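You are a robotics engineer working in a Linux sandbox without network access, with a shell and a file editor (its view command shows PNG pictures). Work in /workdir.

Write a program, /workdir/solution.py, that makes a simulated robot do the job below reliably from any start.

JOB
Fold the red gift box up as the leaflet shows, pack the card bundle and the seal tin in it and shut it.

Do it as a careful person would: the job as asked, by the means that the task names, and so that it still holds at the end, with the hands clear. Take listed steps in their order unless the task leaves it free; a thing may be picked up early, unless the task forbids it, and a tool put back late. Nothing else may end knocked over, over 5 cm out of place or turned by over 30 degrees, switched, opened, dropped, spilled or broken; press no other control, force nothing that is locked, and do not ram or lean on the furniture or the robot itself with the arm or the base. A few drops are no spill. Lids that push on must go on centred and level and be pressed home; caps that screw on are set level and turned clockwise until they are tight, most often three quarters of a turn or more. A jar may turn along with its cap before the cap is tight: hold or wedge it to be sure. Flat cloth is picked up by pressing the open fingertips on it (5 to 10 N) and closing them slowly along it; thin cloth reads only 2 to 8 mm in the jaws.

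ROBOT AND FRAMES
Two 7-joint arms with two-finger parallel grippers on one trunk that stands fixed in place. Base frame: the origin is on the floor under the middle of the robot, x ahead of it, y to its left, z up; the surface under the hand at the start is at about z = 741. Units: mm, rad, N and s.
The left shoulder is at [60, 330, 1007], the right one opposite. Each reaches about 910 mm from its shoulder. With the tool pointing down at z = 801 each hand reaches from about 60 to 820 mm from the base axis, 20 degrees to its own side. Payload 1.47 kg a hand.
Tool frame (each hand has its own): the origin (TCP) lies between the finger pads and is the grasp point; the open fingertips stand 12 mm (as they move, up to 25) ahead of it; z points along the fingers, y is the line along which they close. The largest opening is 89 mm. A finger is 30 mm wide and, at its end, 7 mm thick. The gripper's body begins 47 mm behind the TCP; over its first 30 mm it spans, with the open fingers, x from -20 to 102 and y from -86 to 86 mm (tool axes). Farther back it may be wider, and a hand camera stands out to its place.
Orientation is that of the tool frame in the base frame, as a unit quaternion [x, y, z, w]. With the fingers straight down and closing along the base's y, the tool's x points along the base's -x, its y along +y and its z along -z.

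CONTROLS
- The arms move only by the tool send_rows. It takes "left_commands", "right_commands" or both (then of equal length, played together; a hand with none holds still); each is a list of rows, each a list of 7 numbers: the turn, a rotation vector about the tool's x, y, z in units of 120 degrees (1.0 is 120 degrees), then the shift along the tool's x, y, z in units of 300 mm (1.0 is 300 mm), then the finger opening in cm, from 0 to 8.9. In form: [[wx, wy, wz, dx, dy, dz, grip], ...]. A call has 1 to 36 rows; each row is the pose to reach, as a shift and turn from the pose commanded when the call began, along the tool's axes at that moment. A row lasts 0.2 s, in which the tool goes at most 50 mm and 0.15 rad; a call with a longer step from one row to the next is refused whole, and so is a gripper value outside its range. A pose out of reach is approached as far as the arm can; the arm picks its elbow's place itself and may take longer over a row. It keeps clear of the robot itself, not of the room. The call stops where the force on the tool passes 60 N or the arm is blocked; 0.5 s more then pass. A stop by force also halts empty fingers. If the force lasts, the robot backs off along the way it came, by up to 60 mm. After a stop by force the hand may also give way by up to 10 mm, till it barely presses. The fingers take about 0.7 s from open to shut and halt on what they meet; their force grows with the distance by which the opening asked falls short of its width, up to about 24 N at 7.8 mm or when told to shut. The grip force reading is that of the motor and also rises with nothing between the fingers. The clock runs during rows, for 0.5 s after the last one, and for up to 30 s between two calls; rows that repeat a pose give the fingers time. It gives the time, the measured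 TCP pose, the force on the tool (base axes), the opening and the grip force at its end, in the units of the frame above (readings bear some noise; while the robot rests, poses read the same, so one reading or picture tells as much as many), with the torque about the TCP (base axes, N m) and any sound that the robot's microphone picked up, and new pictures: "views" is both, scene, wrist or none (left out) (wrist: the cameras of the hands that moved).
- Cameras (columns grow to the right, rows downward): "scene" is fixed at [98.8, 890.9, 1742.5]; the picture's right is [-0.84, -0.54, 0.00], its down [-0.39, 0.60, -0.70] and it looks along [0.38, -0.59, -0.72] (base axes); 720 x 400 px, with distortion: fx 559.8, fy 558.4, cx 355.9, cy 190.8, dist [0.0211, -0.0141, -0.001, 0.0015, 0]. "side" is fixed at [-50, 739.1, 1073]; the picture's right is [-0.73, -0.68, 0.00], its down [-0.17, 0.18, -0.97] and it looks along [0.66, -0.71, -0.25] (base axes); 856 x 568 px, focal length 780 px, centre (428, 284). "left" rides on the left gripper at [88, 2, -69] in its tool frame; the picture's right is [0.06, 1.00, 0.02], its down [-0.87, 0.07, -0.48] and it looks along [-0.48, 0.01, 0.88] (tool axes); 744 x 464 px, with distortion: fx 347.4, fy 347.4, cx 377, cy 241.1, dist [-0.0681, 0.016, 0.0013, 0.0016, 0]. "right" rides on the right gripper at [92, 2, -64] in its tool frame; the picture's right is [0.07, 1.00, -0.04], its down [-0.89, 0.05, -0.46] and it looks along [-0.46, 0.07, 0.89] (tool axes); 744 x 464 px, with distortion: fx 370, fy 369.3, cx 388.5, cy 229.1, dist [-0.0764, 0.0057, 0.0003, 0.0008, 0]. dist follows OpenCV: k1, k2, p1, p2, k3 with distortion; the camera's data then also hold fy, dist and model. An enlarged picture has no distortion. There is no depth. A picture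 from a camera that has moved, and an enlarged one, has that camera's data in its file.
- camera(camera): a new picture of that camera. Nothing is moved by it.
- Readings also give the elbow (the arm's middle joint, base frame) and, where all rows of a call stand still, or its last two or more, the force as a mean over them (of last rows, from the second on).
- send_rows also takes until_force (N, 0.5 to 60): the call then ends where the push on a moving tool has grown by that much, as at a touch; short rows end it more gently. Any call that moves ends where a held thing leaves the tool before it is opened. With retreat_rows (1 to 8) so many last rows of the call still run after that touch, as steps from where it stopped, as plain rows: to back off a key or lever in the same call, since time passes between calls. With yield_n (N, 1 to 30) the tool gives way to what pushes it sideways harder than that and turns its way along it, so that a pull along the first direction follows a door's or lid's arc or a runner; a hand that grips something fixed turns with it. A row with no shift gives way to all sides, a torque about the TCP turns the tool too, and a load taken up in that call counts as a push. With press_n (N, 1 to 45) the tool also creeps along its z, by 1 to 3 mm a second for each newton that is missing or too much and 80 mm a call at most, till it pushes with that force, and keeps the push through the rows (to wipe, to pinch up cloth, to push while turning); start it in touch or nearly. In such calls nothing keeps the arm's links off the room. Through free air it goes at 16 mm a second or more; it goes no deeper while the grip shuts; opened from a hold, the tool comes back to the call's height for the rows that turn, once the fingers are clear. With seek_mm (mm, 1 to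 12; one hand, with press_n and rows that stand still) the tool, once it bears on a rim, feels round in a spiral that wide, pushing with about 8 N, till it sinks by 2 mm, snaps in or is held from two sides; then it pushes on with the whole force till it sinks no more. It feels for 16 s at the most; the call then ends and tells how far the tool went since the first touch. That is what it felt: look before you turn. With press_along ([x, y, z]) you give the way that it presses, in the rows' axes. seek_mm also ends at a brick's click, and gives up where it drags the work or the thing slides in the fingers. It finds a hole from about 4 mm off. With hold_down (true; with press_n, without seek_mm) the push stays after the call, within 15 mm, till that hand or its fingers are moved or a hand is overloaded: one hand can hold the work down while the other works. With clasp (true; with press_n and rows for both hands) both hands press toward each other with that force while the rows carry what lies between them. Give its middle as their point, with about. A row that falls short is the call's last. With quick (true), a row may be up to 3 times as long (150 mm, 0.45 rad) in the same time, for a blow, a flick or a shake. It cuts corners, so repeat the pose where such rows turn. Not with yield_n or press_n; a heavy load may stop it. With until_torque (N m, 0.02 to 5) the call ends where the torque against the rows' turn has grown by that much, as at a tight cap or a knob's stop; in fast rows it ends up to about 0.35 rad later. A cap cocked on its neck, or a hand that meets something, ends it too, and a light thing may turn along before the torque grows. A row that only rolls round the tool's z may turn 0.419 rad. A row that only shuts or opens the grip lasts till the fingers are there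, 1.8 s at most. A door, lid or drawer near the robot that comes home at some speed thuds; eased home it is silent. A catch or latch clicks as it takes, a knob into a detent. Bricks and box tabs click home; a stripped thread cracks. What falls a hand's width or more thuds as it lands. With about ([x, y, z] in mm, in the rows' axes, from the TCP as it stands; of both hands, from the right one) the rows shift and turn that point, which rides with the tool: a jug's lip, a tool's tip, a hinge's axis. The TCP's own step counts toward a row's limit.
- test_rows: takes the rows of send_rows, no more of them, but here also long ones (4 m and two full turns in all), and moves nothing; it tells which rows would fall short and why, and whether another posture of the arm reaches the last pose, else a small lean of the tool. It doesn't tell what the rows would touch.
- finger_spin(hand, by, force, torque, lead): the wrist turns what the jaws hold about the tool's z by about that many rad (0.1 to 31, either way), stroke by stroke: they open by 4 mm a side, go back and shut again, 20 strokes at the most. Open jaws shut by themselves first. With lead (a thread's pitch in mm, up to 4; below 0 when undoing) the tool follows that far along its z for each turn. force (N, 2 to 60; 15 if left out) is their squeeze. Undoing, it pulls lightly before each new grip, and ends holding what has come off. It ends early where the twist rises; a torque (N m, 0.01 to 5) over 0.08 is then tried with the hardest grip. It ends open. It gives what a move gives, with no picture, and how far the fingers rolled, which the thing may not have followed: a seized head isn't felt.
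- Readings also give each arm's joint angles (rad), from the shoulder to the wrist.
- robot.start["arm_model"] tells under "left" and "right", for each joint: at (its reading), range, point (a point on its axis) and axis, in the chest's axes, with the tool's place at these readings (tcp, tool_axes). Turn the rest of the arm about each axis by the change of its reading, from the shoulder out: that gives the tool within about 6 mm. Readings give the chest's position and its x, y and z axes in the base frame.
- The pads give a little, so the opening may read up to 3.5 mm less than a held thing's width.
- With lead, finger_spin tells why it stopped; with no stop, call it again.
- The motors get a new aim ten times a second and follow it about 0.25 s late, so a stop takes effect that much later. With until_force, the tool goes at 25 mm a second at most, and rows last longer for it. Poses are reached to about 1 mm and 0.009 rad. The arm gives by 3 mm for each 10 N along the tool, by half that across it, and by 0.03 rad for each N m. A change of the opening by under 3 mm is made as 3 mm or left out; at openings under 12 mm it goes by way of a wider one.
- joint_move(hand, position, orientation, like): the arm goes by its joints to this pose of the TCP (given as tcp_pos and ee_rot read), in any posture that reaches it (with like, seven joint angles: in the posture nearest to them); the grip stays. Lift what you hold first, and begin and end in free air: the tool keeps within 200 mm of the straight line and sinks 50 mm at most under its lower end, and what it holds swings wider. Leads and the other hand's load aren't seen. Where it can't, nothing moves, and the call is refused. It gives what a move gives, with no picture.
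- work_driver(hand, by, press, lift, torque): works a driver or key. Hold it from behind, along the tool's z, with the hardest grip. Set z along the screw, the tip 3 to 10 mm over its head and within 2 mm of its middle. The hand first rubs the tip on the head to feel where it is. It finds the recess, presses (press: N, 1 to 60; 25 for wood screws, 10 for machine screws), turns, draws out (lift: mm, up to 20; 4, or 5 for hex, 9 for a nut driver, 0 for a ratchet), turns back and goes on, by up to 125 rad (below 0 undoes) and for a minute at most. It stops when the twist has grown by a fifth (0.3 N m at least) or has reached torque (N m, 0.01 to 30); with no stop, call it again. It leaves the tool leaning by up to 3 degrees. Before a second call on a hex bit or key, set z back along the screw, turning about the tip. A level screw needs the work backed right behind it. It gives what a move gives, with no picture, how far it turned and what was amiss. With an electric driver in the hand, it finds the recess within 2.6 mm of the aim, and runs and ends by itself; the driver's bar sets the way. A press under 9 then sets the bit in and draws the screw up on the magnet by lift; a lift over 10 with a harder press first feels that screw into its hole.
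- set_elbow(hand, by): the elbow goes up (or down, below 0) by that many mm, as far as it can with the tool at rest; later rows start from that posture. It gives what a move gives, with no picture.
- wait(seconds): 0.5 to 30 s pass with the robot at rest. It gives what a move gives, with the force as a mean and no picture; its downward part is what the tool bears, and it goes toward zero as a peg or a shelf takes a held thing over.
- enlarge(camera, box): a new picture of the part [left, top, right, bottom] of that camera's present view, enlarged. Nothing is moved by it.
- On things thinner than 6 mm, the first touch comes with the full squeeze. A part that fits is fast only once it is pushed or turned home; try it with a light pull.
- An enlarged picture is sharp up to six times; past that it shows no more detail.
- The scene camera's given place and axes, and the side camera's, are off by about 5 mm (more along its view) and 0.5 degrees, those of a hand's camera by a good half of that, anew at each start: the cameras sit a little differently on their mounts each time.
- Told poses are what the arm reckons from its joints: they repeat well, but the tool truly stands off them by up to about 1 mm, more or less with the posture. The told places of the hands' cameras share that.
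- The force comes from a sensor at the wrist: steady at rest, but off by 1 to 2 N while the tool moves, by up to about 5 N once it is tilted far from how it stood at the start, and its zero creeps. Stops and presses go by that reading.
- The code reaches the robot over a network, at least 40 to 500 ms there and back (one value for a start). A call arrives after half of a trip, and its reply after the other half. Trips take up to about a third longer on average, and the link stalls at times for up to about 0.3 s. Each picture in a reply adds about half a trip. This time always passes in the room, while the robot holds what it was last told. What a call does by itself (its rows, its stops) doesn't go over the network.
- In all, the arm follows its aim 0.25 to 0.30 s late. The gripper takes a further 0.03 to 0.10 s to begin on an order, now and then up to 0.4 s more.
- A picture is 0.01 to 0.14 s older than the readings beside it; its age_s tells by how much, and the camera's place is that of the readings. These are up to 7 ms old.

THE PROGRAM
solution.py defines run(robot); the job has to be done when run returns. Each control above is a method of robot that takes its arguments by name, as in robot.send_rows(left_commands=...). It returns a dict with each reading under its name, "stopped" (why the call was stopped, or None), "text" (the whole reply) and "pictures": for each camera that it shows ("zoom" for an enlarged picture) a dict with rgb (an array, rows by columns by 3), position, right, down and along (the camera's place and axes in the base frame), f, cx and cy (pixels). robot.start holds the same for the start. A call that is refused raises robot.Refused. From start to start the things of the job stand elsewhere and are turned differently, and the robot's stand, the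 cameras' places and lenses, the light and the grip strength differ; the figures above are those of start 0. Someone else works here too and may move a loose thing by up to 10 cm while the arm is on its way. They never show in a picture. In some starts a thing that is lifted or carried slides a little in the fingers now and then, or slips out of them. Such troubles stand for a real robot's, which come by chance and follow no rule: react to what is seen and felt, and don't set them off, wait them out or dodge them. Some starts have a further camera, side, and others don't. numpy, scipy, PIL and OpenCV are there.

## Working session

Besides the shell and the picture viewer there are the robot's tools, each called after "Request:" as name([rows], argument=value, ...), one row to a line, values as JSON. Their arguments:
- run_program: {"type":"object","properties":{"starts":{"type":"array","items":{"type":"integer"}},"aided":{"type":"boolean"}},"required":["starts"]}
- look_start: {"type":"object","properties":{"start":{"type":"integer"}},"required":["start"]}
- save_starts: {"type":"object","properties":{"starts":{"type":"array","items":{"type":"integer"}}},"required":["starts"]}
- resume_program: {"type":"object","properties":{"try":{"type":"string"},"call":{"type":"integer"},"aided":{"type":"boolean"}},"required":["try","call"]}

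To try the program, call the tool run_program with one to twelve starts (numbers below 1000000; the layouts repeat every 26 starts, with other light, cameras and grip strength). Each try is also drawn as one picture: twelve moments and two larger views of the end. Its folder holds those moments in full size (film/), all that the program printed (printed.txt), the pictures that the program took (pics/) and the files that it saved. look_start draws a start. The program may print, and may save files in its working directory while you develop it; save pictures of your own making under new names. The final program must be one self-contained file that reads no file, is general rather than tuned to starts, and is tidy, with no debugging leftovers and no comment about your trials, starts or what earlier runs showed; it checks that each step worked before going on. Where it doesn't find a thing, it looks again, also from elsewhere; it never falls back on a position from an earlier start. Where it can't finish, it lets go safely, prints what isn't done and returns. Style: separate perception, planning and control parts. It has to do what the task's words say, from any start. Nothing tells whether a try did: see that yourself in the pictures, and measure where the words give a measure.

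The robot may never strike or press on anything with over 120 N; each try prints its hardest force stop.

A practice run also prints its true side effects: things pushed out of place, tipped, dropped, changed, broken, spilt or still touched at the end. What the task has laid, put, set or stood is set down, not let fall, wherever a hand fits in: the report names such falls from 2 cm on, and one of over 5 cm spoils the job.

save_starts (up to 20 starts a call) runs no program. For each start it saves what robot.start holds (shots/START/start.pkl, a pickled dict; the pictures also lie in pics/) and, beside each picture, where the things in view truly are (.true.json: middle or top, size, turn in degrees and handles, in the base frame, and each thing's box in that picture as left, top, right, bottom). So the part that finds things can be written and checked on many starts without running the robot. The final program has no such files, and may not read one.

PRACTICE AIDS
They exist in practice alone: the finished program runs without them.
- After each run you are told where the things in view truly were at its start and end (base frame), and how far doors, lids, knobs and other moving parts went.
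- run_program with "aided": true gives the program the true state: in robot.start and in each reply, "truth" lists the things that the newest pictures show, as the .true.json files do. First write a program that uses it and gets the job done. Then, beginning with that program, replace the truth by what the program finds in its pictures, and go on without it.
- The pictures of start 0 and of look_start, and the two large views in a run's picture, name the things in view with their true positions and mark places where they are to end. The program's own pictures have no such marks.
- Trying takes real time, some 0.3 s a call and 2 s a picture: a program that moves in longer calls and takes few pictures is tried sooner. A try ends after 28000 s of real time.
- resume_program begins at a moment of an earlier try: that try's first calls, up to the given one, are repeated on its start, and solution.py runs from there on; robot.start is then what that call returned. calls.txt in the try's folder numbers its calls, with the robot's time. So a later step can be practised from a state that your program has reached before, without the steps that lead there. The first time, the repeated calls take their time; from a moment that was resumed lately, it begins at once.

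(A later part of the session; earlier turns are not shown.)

```bash
cd /workdir && cat src/e_job.py
```

```text
# ---------------------------------------------------------------------------- the job

ITEMS = ('card bundle', 'seal tin')
OVERVIEW_HEIGHT = ROUGH_TABLE_HEIGHT + 280
GRASP_DEPTH = 13
TRIES = 5

# place gives the x at which the carton has to be; creases are the angles that the action should leave.
Step = namedtuple('Step', 'name action done place creases lookout', defaults=(None, {}, 150))


class Job:
    """The leaflet's steps, the packing and the shutting; each is checked, and tried again if need be."""

    def __init__(self, robot):
        self.robot, self.arms = robot, Arms(robot)
        self.mounts = {hand: np.zeros(6) for hand in HANDS}
        self.carton = None
        self.items = {}
        self.table_front = self.table_back = self.lane = None
        self.taken_at = {}

    def plan(self, hand):
        return Planner(self.carton, hand)

    @property
    def near_hand(self):
        return 'left' if self.carton.y > 0 else 'right'

    # Looking

    def look(self, hand, middle):
        view = View({**self.arms.reply, **self.robot.camera(camera=hand)}, hand)
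        view.mount(self.mounts[hand])
        view.learn_colours(middle)
        return view

    def look_from(self, paths, middle):
        self.arms.travel(paths)
        return [self.look(hand, middle) for hand in paths]

    def way_up(self, hand, height=None):
        """Off whatever the hand presses on, and straight up till it is clear of the carton."""
        pose = self.arms.at_rest(hand)
        if height is None:
            height = self.carton.edge_points()[:, 2].max() + 20
        rise = max(0, height + tip_length(pose.opening) - pose.position[2])
        return [pose, shifted(pose, Z * min(rise, 6)), shifted(pose, Z * rise)]

    def survey(self, expected, lookout):
        """Lifts both hands and measures the carton, with the creases that have just been worked."""
        carton = self.carton = self.carton.but(expected)
        for x in (lookout, -40, 190, 60):
            views = self.look_from({hand: self.way_up(hand) + [self.plan(hand).lookout(x)] for hand in HANDS},
                                   carton.origin)
            found = track(carton, views, expected)
            if found:
                self.carton = found
                return
        raise Failure('the box is not to be seen as expected')

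    def confirm_place(self, hand):
        """Fails if the carton has been moved since the last survey."""
        seen = fit_area(self.carton, [self.look(hand, self.carton.origin)], dict(x=16, y=16, yaw=6), 2)
        if np.linalg.norm(seen.origin - self.carton.origin) > 9 or abs(seen.yaw - self.carton.yaw) > 4:
            raise Failure('the box has moved')

    def overview(self, x, y, heading):
        return self.look_from({hand: [upright(hand, (x, SIGN[hand] * y, OVERVIEW_HEIGHT), heading, 89)]
                               for hand in HANDS}, np.array([500, 0, ROUGH_TABLE_HEIGHT]))

    def measure_blank(self, offset):
        """Finds the blank, the items and the cameras' mounting errors from four sides; feels for the table."""
        arms = self.arms
        arms.travel({hand: self.way_up(hand, OVERVIEW_HEIGHT) for hand in HANDS})
        for hand in filter(arms.is_wound, HANDS):
            arms.take_usual_posture(hand, upright(hand, (450, SIGN[hand] * 190, OVERVIEW_HEIGHT + 40), 0, 89))
        views = self.overview(380 + offset, 110, 0)
        item_views = self.overview(480 + offset, 200, 90)
        views += self.overview(590, 130 + offset, 180)
        carton = find_blank(views)
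        if not carton:
            raise Failure('no flat blank is to be seen')
        views += self.overview(np.clip(carton.x + 50, 400, 580), 80, 270)
        spreads = dict(x=30, y=30, yaw=10, W=15, D=10, H=5)
        self.carton, share = fit_edges(carton, views, dict(spreads, z=15), self.mounts)
        if share < .7:
            raise Failure('the views of the blank disagree')
        self.feel_table()
        self.carton, _ = fit_edges(self.carton, views, spreads, self.mounts)
        xs = self.carton.edge_points()[:, 0]
        self.table_front, self.table_back = xs.min(), xs.max()
        for name, view in product(ITEMS, item_views + views[:4]):
            view.mount(self.mounts[view.hand])
            middle = np.array([self.carton.x, SIGN[view.hand] * 230, self.carton.z + ITEM_HEIGHT])
            best = self.items[name].score if name in self.items else 0
            item = find_item(name, view, middle, 220) if best < .85 else None
            if item and item.score > best:
                self.items[name] = item
        self.lane = free_lane(self.carton, self.items.values())
        self.survey({}, 150)

    def feel_table(self):
        arms, hand = self.arms, self.near_hand
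        touch = upright(hand, self.carton.origin + Z * CARD, 270, 0)
        aside = shifted(arms.aim[OTHER[hand]], -SIGN[hand] * Y * 90)
        arms.travel({hand: [shifted(touch, Z * 100), shifted(touch, Z * 12)], OTHER[hand]: [aside]})
        height = arms.feel(hand, touch, 12)
        if height is None:
            raise Failure('the table is not where it is seen')
        self.carton['z'] += height
        self.confirm_place(OTHER[hand])

    # Placing the carton

    def flat_place(self):
        """The x at which the blank lies wholly on the part of the table that it has shown to be free."""
        carton = self.carton
        front = carton.D / 2 + 2 * carton.H + RIM
        back = carton.D / 2 + carton.H + carton.lid_length + carton.flap
        return max(self.table_front + 3 + front, min(430, self.table_back - back))

    def lid_place(self):
        """The x at which the tuck flap is within reach; the light tray may overhang for that."""
        plan = Planner(self.carton.but(dict(x=0, y=abs(self.lane), yaw=0)), 'left')
        x, y, _ = plan.beside(plan.tuck(), self.carton.flap + 8, 0).position
        farthest = SHOULDER[0] + np.sqrt(EASY_REACH ** 2 - (SHOULDER[1] - y) ** 2) - x
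        return np.clip(farthest, self.table_front - 60 + plan.d, self.packing_place())

    def packing_place(self):
        return max(np.clip(self.last_place(), 435, 460), self.last_place() - 55)

    def last_place(self):
        return self.table_front + 25 + self.carton.D / 2

    def is_astray(self, x):
        return abs(self.carton.x - x) > 12 or abs(self.carton.y - self.lane) > 12 or abs(self.carton.yaw) > 6.5

    def bring_to(self, x):
        goal = self.carton.but(dict(x=x, y=self.lane, yaw=0))
        if self.carton['inner wall']:
            self.pinch_tray('left', 25)
            self.carton = goal
            self.arms.move({'left': [self.plan('left').pinch(25.5, 0)]}, step=10)
            self.release_tray('left', 25)
        else:
            self.slide_blank(goal)

    def slide_blank(self, goal):
        """Two fingertips guide the blank by the edges of its inner wall."""
        carton, arms = self.carton, self.arms
        shift, swing = goal.origin - carton.origin, np.clip(wrap(-carton.yaw), -70, 70)
        stages = [carton.moved(shift * u).but({'yaw': carton.yaw + swing * u}) for u in (0, *np.linspace(0, 1, 12))]

        def guiding(hand, stage):
            plan = Planner(stage, hand)
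            return arms.pushing(hand, plan.by_inner_wall(), plan.way((0, -2.5, -1.5)))

        arms.travel({hand: [shifted(self.plan(hand).by_inner_wall(6), Z * 110)] for hand in HANDS})
        self.confirm_place('left')
        arms.travel({hand: [shifted(self.plan(hand).by_inner_wall(6), Z * 6)] for hand in HANDS})
        arms.move({hand: [self.plan(hand).by_inner_wall(6)] * 2 + [guiding(hand, stage) for stage in stages]
                   for hand in HANDS}, step=7)
        self.carton = stages[-1]
        arms.move({hand: [self.plan(hand).by_inner_wall(4)] for hand in HANDS}, step=3)

    def pinch_tray(self, hand, z):
        arms, plan = self.arms, self.plan(hand)
        arms.travel({hand: [plan.pinch(190, 30), plan.pinch(plan.h + 15, 30)],
                     OTHER[hand]: [self.plan(OTHER[hand]).lookout(140)]})
        self.confirm_place(OTHER[hand])
        arms.move({hand: [plan.pinch(z, 30)] * 2 + [plan.pinch(z, 0)] * 2}, step=25)
        if not 5 < arms.measured(hand).opening < 14:
            raise Failure('the front wall is not between the fingers')

    def release_tray(self, hand, z):
        plan = self.plan(hand)
        self.arms.move({hand: [plan.pinch(z, 0)] + [plan.pinch(z, 30)] * 3 + [plan.pinch(100, 30)]})

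    # Folding

    def hold(self, hand, force, *place):
        """Pins a flat panel to the table, after a last look from the other hand."""
        arms, pose = self.arms, self.plan(hand).hold(*place)
        arms.travel({hand: [shifted(pose, Z * 150), shifted(pose, Z * 70)]})
        self.confirm_place(OTHER[hand])
        arms.travel({hand: [shifted(pose, Z * 8)]}, step=25)
        arms.move({hand: [pose, arms.pushing(hand, pose, -Z * force)]}, step=3)

    def prise(self, hand, flap, top, push):
        """Raises a flap off the table by the friction of a fingertip that is pressed on its edge."""
        arms = self.arms

        def bearing(angle, force, out=0):
            plan = Planner(self.carton.moved(Z * floor), hand)
            way, down = plan.edge_normal(flap, angle), 0 if angle else 2
            return arms.pushing(hand, shifted(plan.on_edge(flap, angle), way * out), -way * force - Z * down)

        floor, outward = 0, self.plan(hand).edge_normal(flap, 0)
        start = shifted(self.plan(hand).on_edge(flap, 0), outward * 8)
        arms.travel({hand: [shifted(start, Z * z) for z in (110, 60, 30)]})
        for force in push + np.array([0, 2.5, 5]):
            arms.travel({hand: [shifted(start, Z * 4)]}, step=20)
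            arms.move({hand: [bearing(0, 0, 5), bearing(0, 0), bearing(0, force)]}, step=2.5)
            miss = arms.measured(hand).position - self.plan(hand).on_edge(flap, 0).position
            if arms.force(hand) @ outward < force / 4 or miss[2] > 2.7:
                raise Failure('the edge is not where it is seen')
            self.carton, floor = self.carton.moved(outward * (miss @ outward)), min(miss[2], 1)
            arms.move({hand: [bearing(angle, force) for angle in top * np.linspace(0, 1, top // 4) ** 1.5]})
            held = arms.force(hand) @ self.plan(hand).edge_normal(flap, top) > 1.8
            arms.move({hand: [bearing(.8 * top, force), bearing(.6 * top, .6 * force), bearing(.5 * top, 0),
                              bearing(.5 * top, 0, 10)]}, step=15)
            if held:
                return
        raise Failure('the edge slips off the fingertip')

    def crease(self, hand, paths, seconds):
        """Holds a panel bent well past its angle for a while, since card springs back."""
        there, back = paths
        self.arms.move({hand: there})
        self.arms.wait(seconds)
        self.arms.move({hand: back})

    def fold_flap(self, hand, name, flap, angle, seconds):
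        if self.carton[name] < 22:
            self.prise(hand, flap, 60, 15)
        else:
            self.arms.travel({hand: [self.plan(hand).beside(flap, flap.length + 7, 80)]})
        self.crease(hand, self.plan(hand).fold(flap, angle), seconds)

    def fold_side(self, hand):
        self.hold(OTHER[hand], 32, 0)
        self.fold_flap(hand, f'{hand} side', self.plan(hand).side(), 150, 8)

    def fold_ear(self, hand, end):
        self.hold(OTHER[hand], 14, -end * 8)
        self.crease(hand, self.plan(hand).ear(end, 157), 2)

    def lift_front(self):
        hand = self.near_hand
        self.hold(OTHER[hand], 38, 40 - self.carton.D / 2, 30)
        self.prise(hand, self.plan(hand).whole_front(), 80, 10.5)

    def roll_front(self):
        """One hand rolls the inner wall over the ears; the other takes it down, till both straddle it."""
        arms, hand, other = self.arms, self.near_hand, OTHER[self.near_hand]
        plan, helper = self.plan(hand), self.plan(other)
        self.hold(hand, 20, plan.d - 15)
        roll = helper.roll()
        arms.travel({other: [shifted(roll[0], Z * z) for z in (110, 70, 0)]})
        arms.move({other: roll})
        if arms.force(other)[2] < 1.2:
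            raise Failure('the front wall slipped off the fingers')
        arms.travel({hand: self.way_up(hand, self.carton.z + plan.h + 35)
                     + [shifted(plan.dip(0), Z * z) for z in (35, 35, 16)]})
        arms.move({hand: [plan.dip(a) for a in range(0, 66, 5)],
                   other: [helper.dip(a, shut=True) for a in range(0, 26, 5)]}, step=5)
        arms.move({other: self.way_up(other, self.carton.z + plan.h + 22) + helper.straddle(plan.h + 14)}, step=15)
        arms.move({hand: plan.straddle(.42 * plan.h + 3)}, step=15)
        self.lock_front(hand, other)

    def lock_front(self, hand, other):
        """Both hands squeeze the inner wall upright; a push on the rim then clicks its two tabs home."""
        arms, plan, helper = self.arms, self.plan(hand), self.plan(other)
        rim, clicks = helper.on_rim(), arms.clicks
        for again in (False, True):
            if again:
                arms.move({other: helper.straddle(plan.h + 14)}, step=15)
            arms.move({hand: plan.squeeze(), other: helper.squeeze()})
            if not 6 < arms.measured(hand).opening < 14:
                raise Failure('the front wall is not between the fingers')
            arms.travel({other: helper.unstraddle() + [shifted(rim, Z * z) for z in (20, 20, 20, 10)]})
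            arms.move({other: [rim, arms.pushing(other, rim, -Z * 20)]}, step=3)
            arms.move({hand: [plan.astride(6, -3, RIM + 3)] * 3})
            arms.move({other: [arms.pushing(other, rim, -Z * 38)] * 6}, step=3)
            arms.move({other: [rim, shifted(rim, Z * 8), helper.astride(plan.h + 25, 0, 0)]}, step=15)
            if arms.clicks >= clicks + 2:
                break
        arms.move({hand: plan.unstraddle()})

    def raise_back(self, edge, angle):
        """Lifts the tray, sets it down with the lid on the other hand's fingers, and swings the lid up."""
        arms, hand, other = self.arms, 'left', 'right'
        self.pinch_tray(hand, 14)
        start = self.plan(hand)
        self.carton = self.carton.but(dict(x=self.packing_place(), y=self.lane, yaw=0))
        plan, helper = self.plan(hand), self.plan(other)
        self.taken_at = {hand: plan.pinch(14, 0)}
        arms.move({hand: [start.pinch(15, 0), start.pinch(45, 0), plan.pinch(72, 0)]}, step=12)
        if not arms.is_holding(hand):
            raise Failure('the box slipped from the fingers')
        arms.travel({other: [helper.scoop(edge, 70, 40), helper.scoop(edge, 40, 28),
                             helper.scoop(edge, 21, 28), helper.scoop(edge, 21)]})
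        arms.move({hand: [plan.pinch(z, 0) for z in (20, 14, 12)]}, step=12)
        self.taken_at = {}
        self.crease(other, ([helper.scoop(edge, a) for a in np.linspace(21, angle, 14)],
                            [helper.scoop(edge, a) for a in np.linspace(angle, 30, 8)]
                            + [helper.scoop(edge, 30, 28), shifted(helper.scoop(edge, 50, 30), Z * 60)]), 1.5)
        self.release_tray(hand, 14)

    def lay_lid_back(self):
        """Lays the lid on the table again, which backs it while its wings and flap are folded."""
        arms, hand = self.arms, self.near_hand
        plan = self.plan(hand)
        self.hold(OTHER[hand], 12, -10)
        arms.move({hand: [plan.on_open_lid(a) for a in (70, *np.linspace(55, 0, 12))]})
        self.crease(hand, ([arms.pushing(hand, plan.on_open_lid(0), -Z * 15)],
                           [plan.on_open_lid(a) for a in (0, 5, 10, 15, 25)]), 4)

    def fold_wing(self, hand):
        flap = self.plan(hand).wing()
        self.hold(OTHER[hand], 32, flap.crease[0])
        self.fold_flap(hand, f'{hand} lid wing', flap, 155, 4)

    def fold_tuck(self):
        """Creases the tuck flap only lightly: its spring is what holds the lid shut."""
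        hand = self.near_hand
        flap = self.plan(hand).tuck()
        self.arms.travel({hand: [self.plan(hand).lookout(270)]})
        self.hold(OTHER[hand], 34, flap.crease[0] - 93, 5, -8)
        self.fold_flap(hand, 'lid flap', flap, 108, .5)

    # Packing

    def seek(self, hand, name):
        """Looks for an item where it was last seen, and then all over the work area."""
        z = self.carton.z + ITEM_HEIGHT
        places = [self.items.pop(name).top] if name in self.items else []
        places += [np.array([x, SIGN[hand] * y, z]) for y in (230, 40) for x in (420, 580)]
        for heading, place in product((180, 270), places):
            tip = place + turn(Z, SIGN[hand] * heading) @ X * -25 + Z * 235
            tip[0] = min(tip[0], 660)
            view, = self.look_from({hand: self.way_up(hand) + [upright(hand, tip, heading, 89)]}, place)
            item = find_item(name, view, place, 170)
            if item:
                self.items[name] = item
                return item
        raise Failure(f'the {name} is not to be seen')

    def pick(self, name):
        """Takes an item by its sides with the hand on its side of the carton, and gives that hand."""
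        arms = self.arms
        side = self.items[name].top[1] - self.carton.y if name in self.items else self.berth(name)[1]
        hand, other = HANDS if side > 0 else HANDS[::-1]
        arms.travel({other: [self.plan(other).aside()]})
        item = self.seek(hand, name)
        others = [footprint(thing) for thing in self.items.values() if thing.name != name]
        heading, opening = choose_grasp(hand, item, np.vstack([self.carton.edge_points(), *others]))
        view, = self.look_from({hand: [upright(hand, item.top + Z * z, heading, 89) for z in (170, 90)]}, item.top)
        close = find_item(name, view, item.top, 12, .55)
        if not close or np.linalg.norm(close.top - item.top) > 8:
            raise Failure(f'the {name} has moved')
        grasp = upright(hand, close.top - Z * GRASP_DEPTH, heading, close.width)._replace(opening=opening)
        arms.travel({hand: [shifted(grasp, Z * z) for z in (60, 60, 25)]}, step=20)
        if arms.move({hand: [grasp]}, step=5, until_force=5):
            raise Failure(f'the fingers do not get round the {name}')
        arms.move({hand: [grasp._replace(opening=close.width - 15)]})
        if not arms.is_holding(hand) or arms.measured(hand).opening > close.width + 9:
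            raise Failure(f'the {name} is not between the fingers')
        self.taken_at = {hand: arms.aim[hand]}
        return hand

    def berth(self, name):
        """Where an item goes in the carton: clear of where the wings and the tuck flap come down."""
        w = self.carton.W / 2
        return np.array([4, w - 47 if name == 'card bundle' else -34, CARD])

    def pack(self, name):
        arms, carton = self.arms, self.carton
        hand = self.pick(name)
        grip, spot = arms.aim[hand], carton.to_base(self.berth(name))
        heading = (180 if name == 'card bundle' else 270) + SIGN[hand] * carton.yaw
        width, lift = arms.measured(hand).opening, Z * (carton.H + 9)
        down = upright(hand, spot + Z * (ITEM_HEIGHT - GRASP_DEPTH), heading, width)._replace(opening=grip.opening)
        arms.travel({hand: [shifted(grip, lift), shifted(grip, lift)._replace(axes=down.axes), shifted(down, lift)]},
                    step=25)
        self.confirm_place(OTHER[hand])
        if arms.is_holding(hand):
            arms.move({hand: [shifted(down, -Z * 4)]}, step=5, until_force=3)
        if not arms.is_holding(hand):
            raise Failure(f'the {name} slipped from the fingers')
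        if arms.measured(hand).position[2] > down.position[2] + 12:
            raise Failure(f'the {name} does not go down into the box')
        self.taken_at = {}
        loose = arms.measured(hand)._replace(opening=width + 7)
        arms.move({hand: [loose] * 3 + [shifted(loose, lift)]}, step=25)
        self.items[name] = self.items[name]._replace(top=spot + Z * ITEM_HEIGHT)
        self.seek(hand, name)

    def is_packed(self, name):
        """The item lies within the walls, clear of the lid's flaps and of the other item's berth."""
        if name not in self.items:
            return False
        w, d = self.carton.W / 2, self.carton.D / 2
        x, y, _ = self.carton.from_base(footprint(self.items[name])).T
        least = -9 if name == 'card bundle' else 7 - w
        return RIM + 5 - d < x.min() and x.max() < d - 4 and least < y.min() and y.max() < w - 7

    def shut(self):
        """One hand brings the lid over while the other steadies the box and then tucks the flap in."""
        arms, hand, other = self.arms, 'left', 'right'
        plan, helper = self.plan(hand), self.plan(other)
        ajar, entered = plan.lid_angle(14), plan.lid_angle(-7)
        level = plan.h - 10
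        approach, path = plan.raise_lid(ajar)

        def bearing(angle):
            return arms.pushing(hand, plan.across_lid(angle), -Z * 7)

        round_about = [helper.aside(), helper.aside(-270), helper.before_front(-50, 140), helper.before_front(-35, level)]
        arms.travel({other: round_about, hand: [plan.at((120, 120, 225))]})
        self.confirm_place(hand)
        arms.travel({other: [helper.before_front(-3, level)], hand: approach}, step=30)
        arms.move({hand: path})
        arms.move({hand: [bearing(ajar)]})
        arms.move({other: [helper.before_front(-40, level), helper.before_front(-40, plan.h + 60)]
                   + [helper.on_tuck(ajar, a) for a in np.linspace(25, 178 - ajar, 10)]})
        angles = np.linspace(ajar, plan.lid_angle(-3), 5)
        arms.move({hand: [bearing(a) for a in (*angles, entered)], other: [helper.on_tuck(a, 178 - a) for a in angles]})
        arms.move({other: [helper.before_front(-25, plan.h + 18), helper.before_front(-25, level),
                           helper.before_front(-5, level)]})
        arms.move({hand: [bearing(a) for a in np.linspace(entered, 91, 8)]})
        arms.wait(4)
        arms.move({hand: [shifted(plan.across_lid(91), Z * z) for z in (0, 3, 6, 10, 40)]})
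        onward = max(0, self.last_place() - self.carton.x)
        arms.move({other: [helper.before_front(onward - 5, level - 10)]}, step=8)
        self.carton = self.carton.moved(X * onward)
        arms.travel({other: round_about[::-1], hand: [plan.at((40, 40, 180)), plan.at((120, 120, 225))]})

    # The whole

    def mend_postures(self):
        arms = self.arms
        for hand in filter(arms.is_flipped, HANDS):
            aim = arms.aim[hand]
            near = aim._replace(position=np.array([440, SIGN[hand] * 170, aim.position[2] + 30]))
            arms.travel({hand: [near]})
            arms.take_usual_posture(hand, near)
            arms.travel({hand: [aim]})

    def let_go(self):
        """Sets down what a hand carries where it was taken, and opens fingers that hold something."""
        arms, taken_at, self.taken_at = self.arms, self.taken_at, {}
        for hand in filter(arms.is_holding, HANDS):
            if hand in taken_at:
                up = self.way_up(hand, self.carton.z + self.carton.H + 18)
                rise = up[-1].position[2] - taken_at[hand].position[2]
                arms.move({hand: up + [shifted(taken_at[hand], Z * rise)]}, step=25)
                arms.move({hand: [taken_at[hand]]}, step=5, until_force=4)
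            pose = arms.measured(hand)
            arms.move({hand: [pose._replace(opening=pose.opening + 10)] * 3})

    def steps(self):
        def fold(name, action, place, angle, least, lookout=150, **more):
            return Step(f'the {name}', action, lambda: self.carton[name] > least, place, {name: angle, **more}, lookout)

        def ears(end, way):
            return [fold(f'{hand} {end} ear', partial(self.fold_ear, hand, way), self.flat_place, 85, 55)
                    for hand in HANDS]

        w = self.carton.W / 2
        return [
            *[fold(f'{hand} side', partial(self.fold_side, hand), self.flat_place, 85, 70) for hand in HANDS],
            *ears('front', -1),
            fold('front wall', self.lift_front, self.flat_place, 35, 20),
            Step('the inner wall', self.roll_front, lambda: self.carton['inner wall'] and self.carton['front wall'] > 78,
                 creases={'front wall': 90, 'wall top': 90, 'inner wall': 90}),
            *ears('back', 1),
            fold('back wall', partial(self.raise_back, w - 4.5 + self.carton.flap, 96), None, 40, 22, -30, lid=5),
            Step('laying the lid back', self.lay_lid_back, lambda: self.carton['back wall'] + self.carton['lid'] < 20,
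                 self.packing_place, {'back wall': 10, 'lid': 0}, -30),
            *[fold(f'{hand} lid wing', partial(self.fold_wing, hand), self.lid_place, 88, 75, -10) for hand in HANDS],
            fold('lid flap', self.fold_tuck, self.lid_place, 52, 38, 250),
            fold('back wall', partial(self.raise_back, w - 3, 100), None, 40, 28, -30, lid=5),
            *[Step(f'packing the {name}', partial(self.pack, name), partial(self.is_packed, name),
                   self.packing_place, lookout=-30) for name in ITEMS],
            Step('shutting the lid', self.shut, lambda: min(self.carton['lid'], self.carton['back wall']) > 78,
                 self.packing_place, {'back wall': 90, 'lid': 90, 'lid flap': 90})]

    def find_work(self):
        for offset in (0, 50, 25):
            try:
                return self.measure_blank(offset)
            except Failure as failure:
                print(f'Looking again: {failure}')
        raise Failure('the blank is not found')

    def carry_out(self, step):
        for _ in range(TRIES):
            if step.done():
                return
            expected = {name: self.carton[name] for name in step.creases}
            try:
                self.mend_postures()
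                if step.place and self.is_astray(step.place()):
                    self.bring_to(step.place())
                else:
                    step.action()
                    expected = step.creases
            except Failure as failure:
                print(f'{step.name.capitalize()}: {failure}')
                self.let_go()
            self.survey(expected, step.lookout)
        if not step.done():
            raise Failure(f'{step.name} does not succeed')


def run(robot):
    job, undone = Job(robot), ['folding', 'packing', 'shutting']
    try:
        job.find_work()
        steps = job.steps()
        for i, step in enumerate(steps):
            undone = [later.name for later in steps[i:]]
            job.carry_out(step)
        print('The box is folded, packed and shut.')
    except Failure as failure:
        print(f'Stopped, as {failure}. Not done: {", ".join(undone)}.')
```

```bash
cd /workdir && cat src/c_plan.py && cat dev/ld.py dev/l.sh && ls runs | tail -8
```

```text
# ---------------------------------------------------------------------------- planning

Pose = namedtuple('Pose', 'position axes opening')
Flap = namedtuple('Flap', 'crease way length yaw by_side', defaults=(0, False))
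SHOULDER = np.array([60.0, 330.0])
EASY_REACH = 695


def upright(hand, tip, heading, opening):
    """Fingers down. The camera is toward the robot at heading 0, inward at 90, outward at 270."""
    return Pose(np.asarray(tip, float) + Z * tip_length(opening),
                turn(Z, SIGN[hand] * heading) @ DOWN, opening)


def shifted(pose, shift):
    return pose._replace(position=pose.position + shift)


def clearance(pose, points):
    """The least distance between the hand and the points."""
    local = ((points - pose.position) @ pose.axes)[:, None]
    blocks = hand_blocks(pose.opening)
    return np.linalg.norm(local - np.clip(local, blocks[:, 0], blocks[:, 1]), axis=2).min()


def footprint(item):
    """Points round the item's top, in the base frame."""
    outline = item_pattern(item.name)[0] * item.width
    return item.top + outline @ turn(Z, item.yaw)[:, :2].T


def free_lane(carton, items):
    """The y nearest to the robot's middle at which the blank leaves room for fingers at both sides."""
    half, low, high = carton.W / 2 + carton.H + 46, -45, 45
    for item in items:
        ys = footprint(item)[:, 1]
        if carton.from_base(item.top)[1] > 0:
            high = min(high, ys.min() - half)
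        else:
            low = max(low, ys.max() + half)
    return np.clip(np.clip(0, low, high) if low < high else (low + high) / 2, -45, 45)


def choose_grasp(hand, item, obstacles):
    """The heading and opening that keep the hand clearest, with its camera best away from the robot."""
    if item.name == 'seal tin':
        headings = np.arange(90, 271, 15)
    else:
        headings = [h for h in SIGN[hand] * item.yaw % 180 + np.array([0, 180]) if h < 285]

    def merit(grasp):
        room = clearance(upright(hand, item.top - Z * 11, *grasp), obstacles)
        return min(room, 20) - abs(grasp[0] - 200) / 100 + grasp[1] / 20

    return max(product(headings, item.width + np.array([10, 18, 28])), key=merit)


class Planner:
    """Paths of one hand in the carton's frame, with y and turns mirrored for the right hand.

    Unturned, the fingers point down and close along x, with the camera on the hand's own side.
    """

    def __init__(self, carton, hand):
        self.carton, self.sign = carton, SIGN[hand]
        self.w, self.d, self.h = carton.W / 2, carton.D / 2, carton.H

    def way(self, vector):
        return self.carton.axes @ (np.asarray(vector, float) * (1, self.sign, 1))

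    def at(self, point, opening=0, spot=(0, 0), lean=0, pitch=0, yaw=0):
        """The pose that puts a spot of the fingertips' plane on a point."""
        k = self.sign
        frame = self.carton.axes @ turn(Z, k * yaw) @ turn(Y, pitch) @ turn(X, -k * lean)
        to_tcp = frame @ (-spot[0], -k * spot[1], tip_length(opening))
        return Pose(self.carton.origin + self.way(point) + to_tcp, frame @ turn(Z, -90 * k) @ DOWN, opening)

    def lookout(self, x):
        pose = self.at((x, 74, 225))
        return shifted(pose, X * (np.clip(pose.position[0], 340, 660) - pose.position[0]))

    def aside(self, yaw=0):
        """Out of the other hand's way, and far enough from the shoulder to turn with the elbow in."""
        pose = self.at((0, 190, 235), yaw=yaw)
        return shifted(pose, X * (500 - pose.position[0]))

    def hold(self, x, y=None, pitch=0):
        """On a flat panel, leaning outward to leave room for the other hand."""
        return self.at((x, y or self.w - 27, CARD), spot=(0, PAD_HALF_WIDTH), lean=15, pitch=pitch)

    def by_inner_wall(self, out=0):
        """On the table, with a finger's back at the side edge of the flat inner wall."""
        return self.at((-self.d - .73 * self.w - 21, self.w - 4.3 + out, 0), spot=(PAD_THICKNESS, 0), yaw=-90)

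    def side(self):
        return Flap((0, self.w), Y, self.h)

    def whole_front(self):
        """It is taken by its side edge, as its three creases would bow under a push on its end."""
        return Flap((-self.d, self.w - 4.5), -X, 2 * self.h - 12, by_side=True)

    def wing(self):
        crease = self.d + self.h + .62 * self.carton.lid_length, self.w - 4.5
        return Flap(crease, Y, self.carton.flap)

    def tuck(self):
        crease = self.d + self.h + self.carton.lid_length, 38
        return Flap(crease, X, self.carton.flap, yaw=-90)

    def edge_normal(self, flap, angle):
        c, s = cos_sin(angle)
        return self.way(Y if flap.by_side else flap.way * c + Z * s)

    def beside(self, flap, out, height):
        """The shut fingers' narrow side faces the flap's edge, so far out from the crease."""
        point = np.array([*flap.crease, height]) + flap.way * out
        return self.at(point, spot=(PAD_THICKNESS * flap.by_side, -PAD_HALF_WIDTH), yaw=flap.yaw)

    def on_edge(self, flap, angle):
        c, s = cos_sin(angle)
        return self.beside(flap, flap.length * c + 1.5 * s, 1.5 + flap.length * s - 1.5 * c)

    def fold(self, flap, angle):
        """From under a flap that stands a little open to the given angle, and the way back."""
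        lap = 10
        radius = flap.length - lap

        def under(a):
            c, s = cos_sin(a)
            return self.beside(flap, flap.length * c + 1.5 * s - 5, max(1.8, 1.5 + flap.length * s - lap))

        def over(a, r):
            c, s = cos_sin(a)
            return self.beside(flap, r * c - s, 1.5 + r * s - .5 * c)

        there = [self.beside(flap, flap.length + 7, z) for z in (12, 5, 1.8)]
        there += [under(a) for a in np.linspace(8, 85, 12)]
        there += [over(a, radius) for a in np.linspace(95, angle, int(angle - 95) // 12 + 2)]
        back = [over(a, radius) for a in np.linspace(angle, .4 * angle, 7)]
        return there, back + [over(.4 * angle, flap.length + 25)]

    def ear(self, end, angle):
        """Round the outside of the front (-1) or back (1) ear, and the way back."""
        def behind(a, z):
            c, s = cos_sin(a)
            stand_off = 1.5 + max(PAD_HALF_WIDTH * abs(c) + PAD_THICKNESS * abs(s), 8 * abs(c) + 13.2 * abs(s))
            return self.at((end * (self.d - 3.3 + 35 * c + stand_off * s), self.w - 35 * s + stand_off * c, z), lean=3)

        there = [behind(-35, 75), behind(-35, 20)] + [behind(a, 10) for a in np.linspace(-15, angle, 14)]
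        return there, [behind(a, 10) for a in np.linspace(angle, 50, 8)] + [behind(50, 75)]

    def astride(self, z, outer, inner):
        """The pads' faces stand so far behind the front crease; the hand leans off the other one."""
        return self.at((-self.d + (outer + inner) / 2, self.w - 20, z), max(0, inner - outer),
                       spot=(0, PAD_HALF_WIDTH), lean=11)

    def roll(self):
        """The backs of the shut fingers raise the front wall and lay the inner wall over the ears."""
        def backs(x, z):
            return self.astride(z, x - PAD_THICKNESS, x - PAD_THICKNESS)

        def rising(a):
            c, s = cos_sin(a)
            return backs(-(2 * self.h + 6) * c - 9.5, (2 * self.h + 6) * s - np.interp(a, (40, 85), (16, 12)))

        def rolling(a):
            c, s = cos_sin(a)
            radius, off = self.h - np.interp(a, (95, 180), (12, 3)), 1.5 + max(0, 7.4 * s + 8 * c)
            return backs(-radius * c - off * s, self.h + 6 + radius * s - off * c)

        return [rising(a) for a in np.linspace(18, 85, 14)] + [rolling(a) for a in np.linspace(95, 180, 12)]

    def dip(self, angle, shut=False):
        """A fingertip takes the inner wall below the level; if open, the other one backs the front wall."""
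        (c, s), radius = cos_sin(angle), self.h - 19
        x, z = RIM + radius * c + 1.5 * s, self.h + 1.5 - radius * s - 2 * c
        if shut:
            return self.astride(z - 3, x + PAD_THICKNESS - 2, x + PAD_THICKNESS - 2)
        return self.astride(z, np.interp(angle, (15, 35), (-9, -1.5)), x)

    def straddle(self, z):
        """Opens at a height, and takes the front wall and the slanting inner wall near the floor."""
        return ([self.astride(z, -10, 44)] * 3 + [self.astride(5.5, *faces) for faces in (
            (-10, 44), (-10, 44), (-5, 39), (-2, 34), (-2, 29), (-2, 29))])

    def squeeze(self):
        return ([self.astride(z, -1.5, inner) for z, inner in ((5.5, 25), (6, 21), (7, 17), (8, 13))]
                + [self.astride(z, RIM / 2, RIM / 2) for z in (8, 8, 8, 8, 5)])

    def unstraddle(self):
        return [self.astride(z, -18, 25) for z in (6, 6, 6, self.h + 25)]

    def on_rim(self):
        """As near the middle as the other hand, astride of the wall, allows."""
        return self.at((-self.d + RIM / 2 + 1, max(32, 113 - self.w), self.h + CARD),
                       spot=(0, PAD_HALF_WIDTH), lean=11)

    def pinch(self, z, opening):
        return self.at((-self.d + RIM / 2, 0, z), opening)

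    def scoop(self, edge, angle, out=0):
        """The slanted shut fingers carry the lid's edge at y = edge round the back crease."""
        c, s = cos_sin(angle)
        radius = self.h + .64 * self.carton.lid_length
        return self.at((self.d + radius * c + 1.5 * s + 12, edge - 12 + out, max(19, radius * s - 27)),
                       pitch=-43, yaw=-90)

    def on_open_lid(self, angle):
        c, s = cos_sin(angle)
        radius = self.h + .7 * self.carton.lid_length
        return self.at((self.d + radius * c - 1.5 * s, self.w - 30, 1.5 + radius * s + 1.5 * c),
                       spot=(PAD_THICKNESS, PAD_HALF_WIDTH), lean=15)

    def before_front(self, x, z, lean=35):
        """Both fingertips point at the front wall from the robot's side; x counts from its crease."""
        return self.at((x - self.d, 0, z), 76, (0, -PAD_HALF_WIDTH), lean=lean, yaw=-270)

    @property
    def lid_span(self):
        return min(80, self.carton.lid_length - 45)

    def lid_angle(self, gap):
        """The lid's angle at which the hanging tuck flap ends so far above the rim."""
        return np.degrees(np.arccos((self.carton.flap + gap) / self.carton.lid_length))

    def raise_lid(self, angle):
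        """From behind, the lid goes up and over to the angle; then the fingers spread on it."""
        length, bend = self.carton.lid_length, self.carton['lid']
        radius = self.lid_span + 2 * PAD_THICKNESS + 5

        def front(x, z, opening=0, pitch=0):
            return self.at((x, 0, z), opening, (-opening / 2 - PAD_THICKNESS, 0), pitch=pitch)

        def behind_end(wall):
            (c, s), (lc, ls) = cos_sin(wall), cos_sin(wall + bend)
            lap = np.interp(wall + bend, (55, 89), (13, length - radius))
            return front(self.d + self.h * c + length * lc + 8, 1.5 + self.h * s + length * ls - lap)

        def on_lid(a, opening=0, pitch=0):
            c, s = cos_sin(a)
            return front(self.d - radius * s + 1.5 * c - 1.5 + max(0, 7.4 * c - 8 * s),
                         1.5 + self.h + radius * c + 1.5 * s, opening, pitch)

        path = [behind_end(a) for a in np.linspace(self.carton['back wall'], 89 - bend, 10)]
        start = shifted(path[0], self.way(X * 25))
        path += [on_lid(a) for a in np.linspace(8, angle, 10)]
        path += [on_lid(angle, self.lid_span * u, (90 - angle) * u) for u in np.linspace(0, 1, 11)]
        return [shifted(start, Z * 55), start], path

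    def across_lid(self, angle):
        """One fingertip at the lid's crease keeps the back wall up; the other bears on the lid."""
        c, s = cos_sin(angle)
        return self.at((self.d - 5 * s - 1.5, 0, 1.5 + self.h + 5 * c + 1.5 * s), self.lid_span,
                       (self.lid_span / 2 + PAD_THICKNESS, 0), pitch=91 - angle)

    def on_tuck(self, lid, tuck):
        (c, s), (tc, ts) = cos_sin(lid), cos_sin(lid + tuck)
        length, radius = self.carton.lid_length, self.carton.flap - 16
        return self.before_front(2 * self.d - length * s - radius * ts + 1.5 * tc,
                                 1.5 + self.h + length * c + radius * tc + 1.5 * ts, lean=30)


import pickle,glob
exec(''.join(open(f'/workdir/src/{f}.py').read() for f in ('a_common','b_vision','c_plan'))); np.set_printoptions(precision=1,suppress=True,linewidth=200)
def load(f,mounts=None,middle=None):
    q,c,M=pickle.load(open(f,'rb')); h,=q['pictures']; q['pictures'][h]['rgb']=cv2.imdecode(q['pictures'][h]['rgb'],1); v=View(q,h); v.mount((mounts or M)[h]); c=Carton(c)
    v.learn_colours(middle if middle is not None else c.origin); v.q=q; return v,c,M
def pts(p): 
    return np.vstack([np.array(list(product(*np.linspace(*b,9).T))) for b in hand_blocks(p.opening)])@p.axes.T+p.position
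def gap(a,b): return round(min(clearance(a,pts(b)),clearance(b,pts(a))))
#!/bin/bash
# l.sh RUN [tail n]: summary lines and the tail of the details
for d in /workdir/runs/$1*; do echo "### $(basename $d)"; grep -v '^  [.>~#i] ' $d/log.txt | grep -v 'as much as was asked' | sed -E 's/^ S ([0-9]+) share 0?(1?\.[0-9]+) box\[[^]]*\]( err\[[^]]*\])?/@\1 \2/; s/  ! [0-9]+ heard: click, click/cc/' | awk '/^==/{printf " | %s: ",$2; next}/^@|^cc|^ bring/{printf "%s ",$0; next}{print "\n" substr($0,1,150)}' | grep -v '^$'; [ -n "$2" ] && grep '^  [>!~#] ' $d/log.txt | tail -$2 | cut -c1-150; done
045_start6
046_start1
047_start11
047_start32
047_start4
047_start5
047_start7
047_start9
```

```bash
cd /workdir && cat dev/build.py && cat dev/hook.py 2>/dev/null | head -120; ls dev
```

```text
import sys,glob,argparse
p=argparse.ArgumentParser(); p.add_argument('--run'); p.add_argument('--first',type=int,default=0); p.add_argument('--last',type=int,default=99); p.add_argument('--watch',default=''); p.add_argument('--state',type=int); p.add_argument('--extra'); p.add_argument('--split',default=''); p.add_argument('--strict',type=int,default=1); p.add_argument('--final',action='store_true'); a=p.parse_args()
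s=''.join(open(f).read() for f in sorted(glob.glob('/workdir/src/*.py')))
if not a.final:
    st=None
    if a.run:
        d=glob.glob(f'/workdir/runs/{a.run}*')[0]; st=eval(open(f'{d}/state{a.state or a.first}.txt').read()); print('resume',d.split('/')[-1],st['call'])
    s+=f"\nSTATE={st!r}\nCALL0={st['call'] if st else 0}\nFIRST={a.first}\nLAST={a.last}\nSTRICT={a.strict}\nSPLIT={ {w.split(':')[0]:int(w.split(':')[1]) for w in a.split.split(',') if w}!r}\nWATCH={[w for w in a.watch.split(',') if w]!r}\n"+open('/workdir/dev/hook.py').read()
if a.extra: s+=open(a.extra).read()
compile(s,'s','exec'); open('/workdir/solution.py','w').write(s)


# ======================= dev hooks
import pickle, sys, traceback, time as _time
np.set_printoptions(precision=1,suppress=True,linewidth=200)
LOG=open('log.txt','w'); DATA=[]
def log(*a): print(*a,file=LOG,flush=True)
def ab(n): return ''.join(w[0] for w in n.split())
def truth(r): return {t['name'].replace('red gift box ',''):t for t in r.get('truth',[])}
class Spy:
    def __init__(s,robot):
        s.r=robot; s.start=dict(robot.start); s.Refused=robot.Refused; s.n=CALL0; s.T={}; s.old={}; s.k=0
        if STATE: s.start['arm_model']=STATE['arm_model']
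    def __getattr__(s,name):
        def f(**kw):
            s.n+=1; r=getattr(s.r,name)(**kw); J=s.job
            if name!='camera' and name!='enlarge': s.T={}
            s.T.update(truth(r))
            if name=='camera' and kw['camera'] in HANDS:
                h=kw['camera']; q={**J.arms.reply,**r}; p=dict(r['pictures'][h]); p['rgb']=cv2.imencode('.webp',p['rgb'],[cv2.IMWRITE_WEBP_QUALITY,101])[1]; q['pictures']={h:p}
                pickle.dump((q,dict(J.carton or {}),dict(J.mounts)),open(f'c{s.n:03d}.pkl','wb'))
            return r
        return f
def tline(J,full=False):
    s=J.robot; T=s.T; c=J.carton; out=[]
    if 'red gift box' in T:
        b=T['red gift box']; out.append(f"box{np.array([c.x,c.y,c.yaw])} err{np.array([c.x-b['centre'][0],c.y-b['centre'][1],wrap(c.yaw-b['yaw']-90)])}"+(f" tilt{b['tilt']}" if b['tilt'] else ''))
    else: out.append(f"box{np.array([c.x,c.y,c.yaw])}")
    for n in c.pattern():
        if n in T and 'now' in T[n]:
            v=round(T[n]['now'])
            if abs(v-s.old.get(n,0))>2 or (full and abs(c[n]-v)>8 and abs(c[n]-s.old.get('e'+n,-99))>4): out.append(f"{ab(n)}={v}"+(f"({c[n]:.0f})" if full else '')); s.old[n]=v; s.old['e'+n]=c[n]
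        elif full and not T and abs(c[n]-s.old.get(n,0))>4: out.append(f"{ab(n)}({c[n]:.0f})"); s.old[n]=c[n]
    return ' '.join(out)
def snap(J,tag):
    s=J.robot
    if 'cam' not in vars(s):
        try: s.camname='side'; s.cam=s.camera(camera='side')['pictures']['side']
        except Exception: s.camname='scene'; s.cam=s.camera(camera='scene')['pictures']['scene']
    cam=s.cam; d=J.carton.to_base((40,0,45))-cam['position']; z=d@cam['along']; u=cam['cx']+cam['f']*(d@cam['right'])/z; v=cam['cy']+cam['f']*(d@cam['down'])/z
    H,W=cam['rgb'].shape[:2]; k=W/H; w=min(cam['f']*140/z,H/2-2); u=np.clip(u,k*w+1,W-k*w-1); v=np.clip(v,w+1,H-w-1)
    r=s.enlarge(camera=s.camname,box=[int(u-k*w),int(v-w),int(u+k*w),int(v+w)])
    cv2.imwrite(f'v{s.n:03d}_{tag}.jpg',r['pictures']['zoom']['rgb'][:,:,::-1]); log('  #',s.n,tline(J))
_move=Arms.move
def move(self,paths,step=40,**o):
    f=sys._getframe(1); free=f.f_code.co_name=='travel'
    while f.f_code.co_name in('travel','look_from','crease'): f=f.f_back
    tag=f'{f.f_code.co_name}+{f.f_lineno-f.f_code.co_firstlineno}'
    if tag in SPLIT and max(map(len,paths.values()))>SPLIT[tag]:
        k=SPLIT[tag]
        for i in range(0,max(map(len,paths.values())),k):
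            _move(self,{h:p[i:i+k] or p[-1:] for h,p in paths.items()},step,**o); J=self.robot.job
            log('  >',self.robot.n,tag,i,*[f"{h[0]}{J.carton.from_base(self.measured(h).position+self.measured(h).axes[:,2]*tip_length(self.measured(h).opening))} F{self.force(h)} w{self.reply[h+'_width']:.0f}" for h in paths]); snap(J,tag)
        return False
    try: return _move(self,paths,step,**o)
    finally:
        J=self.robot.job; r=self.reply; c=J.carton
        DATA.append((tag,{h:tuple(p) for h,p in self.aim.items()},{k:v for k,v in r.items() if k not in('pictures','truth')}))
        def tip(h):
            m=self.measured(h); p=m.position+m.axes[:,2]*tip_length(m.opening); return c.from_base(p) if c else p
        big=any(np.linalg.norm(self.force(h))>2.5 for h in paths)
        log('  .' if free and not big else '  >',self.robot.n,tag,*[f"{h[0]}{tip(h)} F{self.force(h)} w{r[h+'_width']:.0f}" for h in paths])
        if not free and any(tag.startswith(w) for w in WATCH): snap(J,tag)
Arms.move=move
_send=Arms._send
def send(self,rows,o):
    _send(self,rows,o)
    for l in self.reply['text'].split('\n'):
        if not l.startswith(('left_','right_','clock','chest','left joints','right joints','stops so far','hardest press')): log('  ~' if 'left the tool' in l else '  !',self.robot.n,l[:150].replace('; the commanded pose is now the measured one',''))
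Arms._send=send
_survey=Job.survey
def survey(self,*a,**k):
    _survey(self,*a,**k); log(' S',self.robot.n,f'share {SHARE[-1]:.2f}',tline(self,True))
Job.survey=survey
SHARE=[]; _fe=fit_edges
def fit_edges(*a,**k):
    r=_fe(*a,**k); SHARE.append(r[1]); return r
_fi=find_item
def find_item(name,view,*a,**k):
    r=_fi(name,view,*a,**k); t=SPY.T.get(name)
    log('  i',name,r and (r.top,round(r.yaw),round(r.width,1).item(),round(float(r.score),2)),t and (t['centre'],t['yaw'],t['size'][1])); return r
_bring=Job.bring_to
def bring_to(self,x):
    log(' bring',round(x),round(self.lane)); _bring(self,x)
Job.bring_to=bring_to
_print=print
def print(*a,**k):
    if 'file' not in k: log(' PRINT',*a)
    _print(*a,**k)
def run(robot):
    global SPY
    SPY=s=Spy(robot); J=s.job=Job(s); t0=_time.time(); ok=False; name='find'
    try:
        if STATE:
            J.carton=Carton(STATE['carton']); J.mounts={h:np.array(v) for h,v in STATE['mounts'].items()}
            J.items={k:Item(v[0],np.array(v[1]),*v[2:]) for k,v in STATE['items'].items() if v}
            J.lane=J.carton.y
            for k,v in STATE['rest'].items(): setattr(J,k,v)
        else:
            J.find_work(); log('  dims',np.array([J.carton[k] for k in 'WDHz']),s.T.get('red gift box',{}).get('size'),s.T.get('red gift box',{}).get('foot_top_z'))
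        for i,step in enumerate(J.steps(),1):
            if i<FIRST: continue
            if i>LAST: break
            name=step.name
            log(f'== {i} {name} call {s.n} t {J.arms.reply["clock"]} real {_time.time()-t0:.0f}')
            open(f'state{i}.txt','w').write(repr(dict(call=s.n,carton={k:float(v) for k,v in J.carton.items()},mounts={h:v.tolist() for h,v in J.mounts.items()},items={k:v and [v[0],v[1].tolist(),*map(float,v[2:])] for k,v in J.items.items()},rest={k:float(v) for k,v in vars(J).items() if isinstance(v,(float,np.integer))},arm_model=s.start['arm_model'])))
            count=[0]
            def act():
                count[0]+=1
                if count[0]>1:
                    log(' RETRY',name); snap(J,'retry')
                    if STRICT and count[0]>STRICT: raise RuntimeError('retry')
                try: step.action()
                except Failure as e:
                    snap(J,'failure')
                    if 'moved' in str(e): count[0]-=1
                    elif STRICT and count[0]>=STRICT: raise RuntimeError(str(e))
                    raise
            J.carry_out(step._replace(action=act))
        ok=True
build.py
comp.py
dims.py
e1.py
e2.py
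e3.py
e4.py
e5.py
e6.py
e7.py
e8.py
ed.py
hook.py
l.sh
ld.py
lib0.py
lib1.py
show.py
tg.py
ti.py
tv.py
vis.py
x1.py
```

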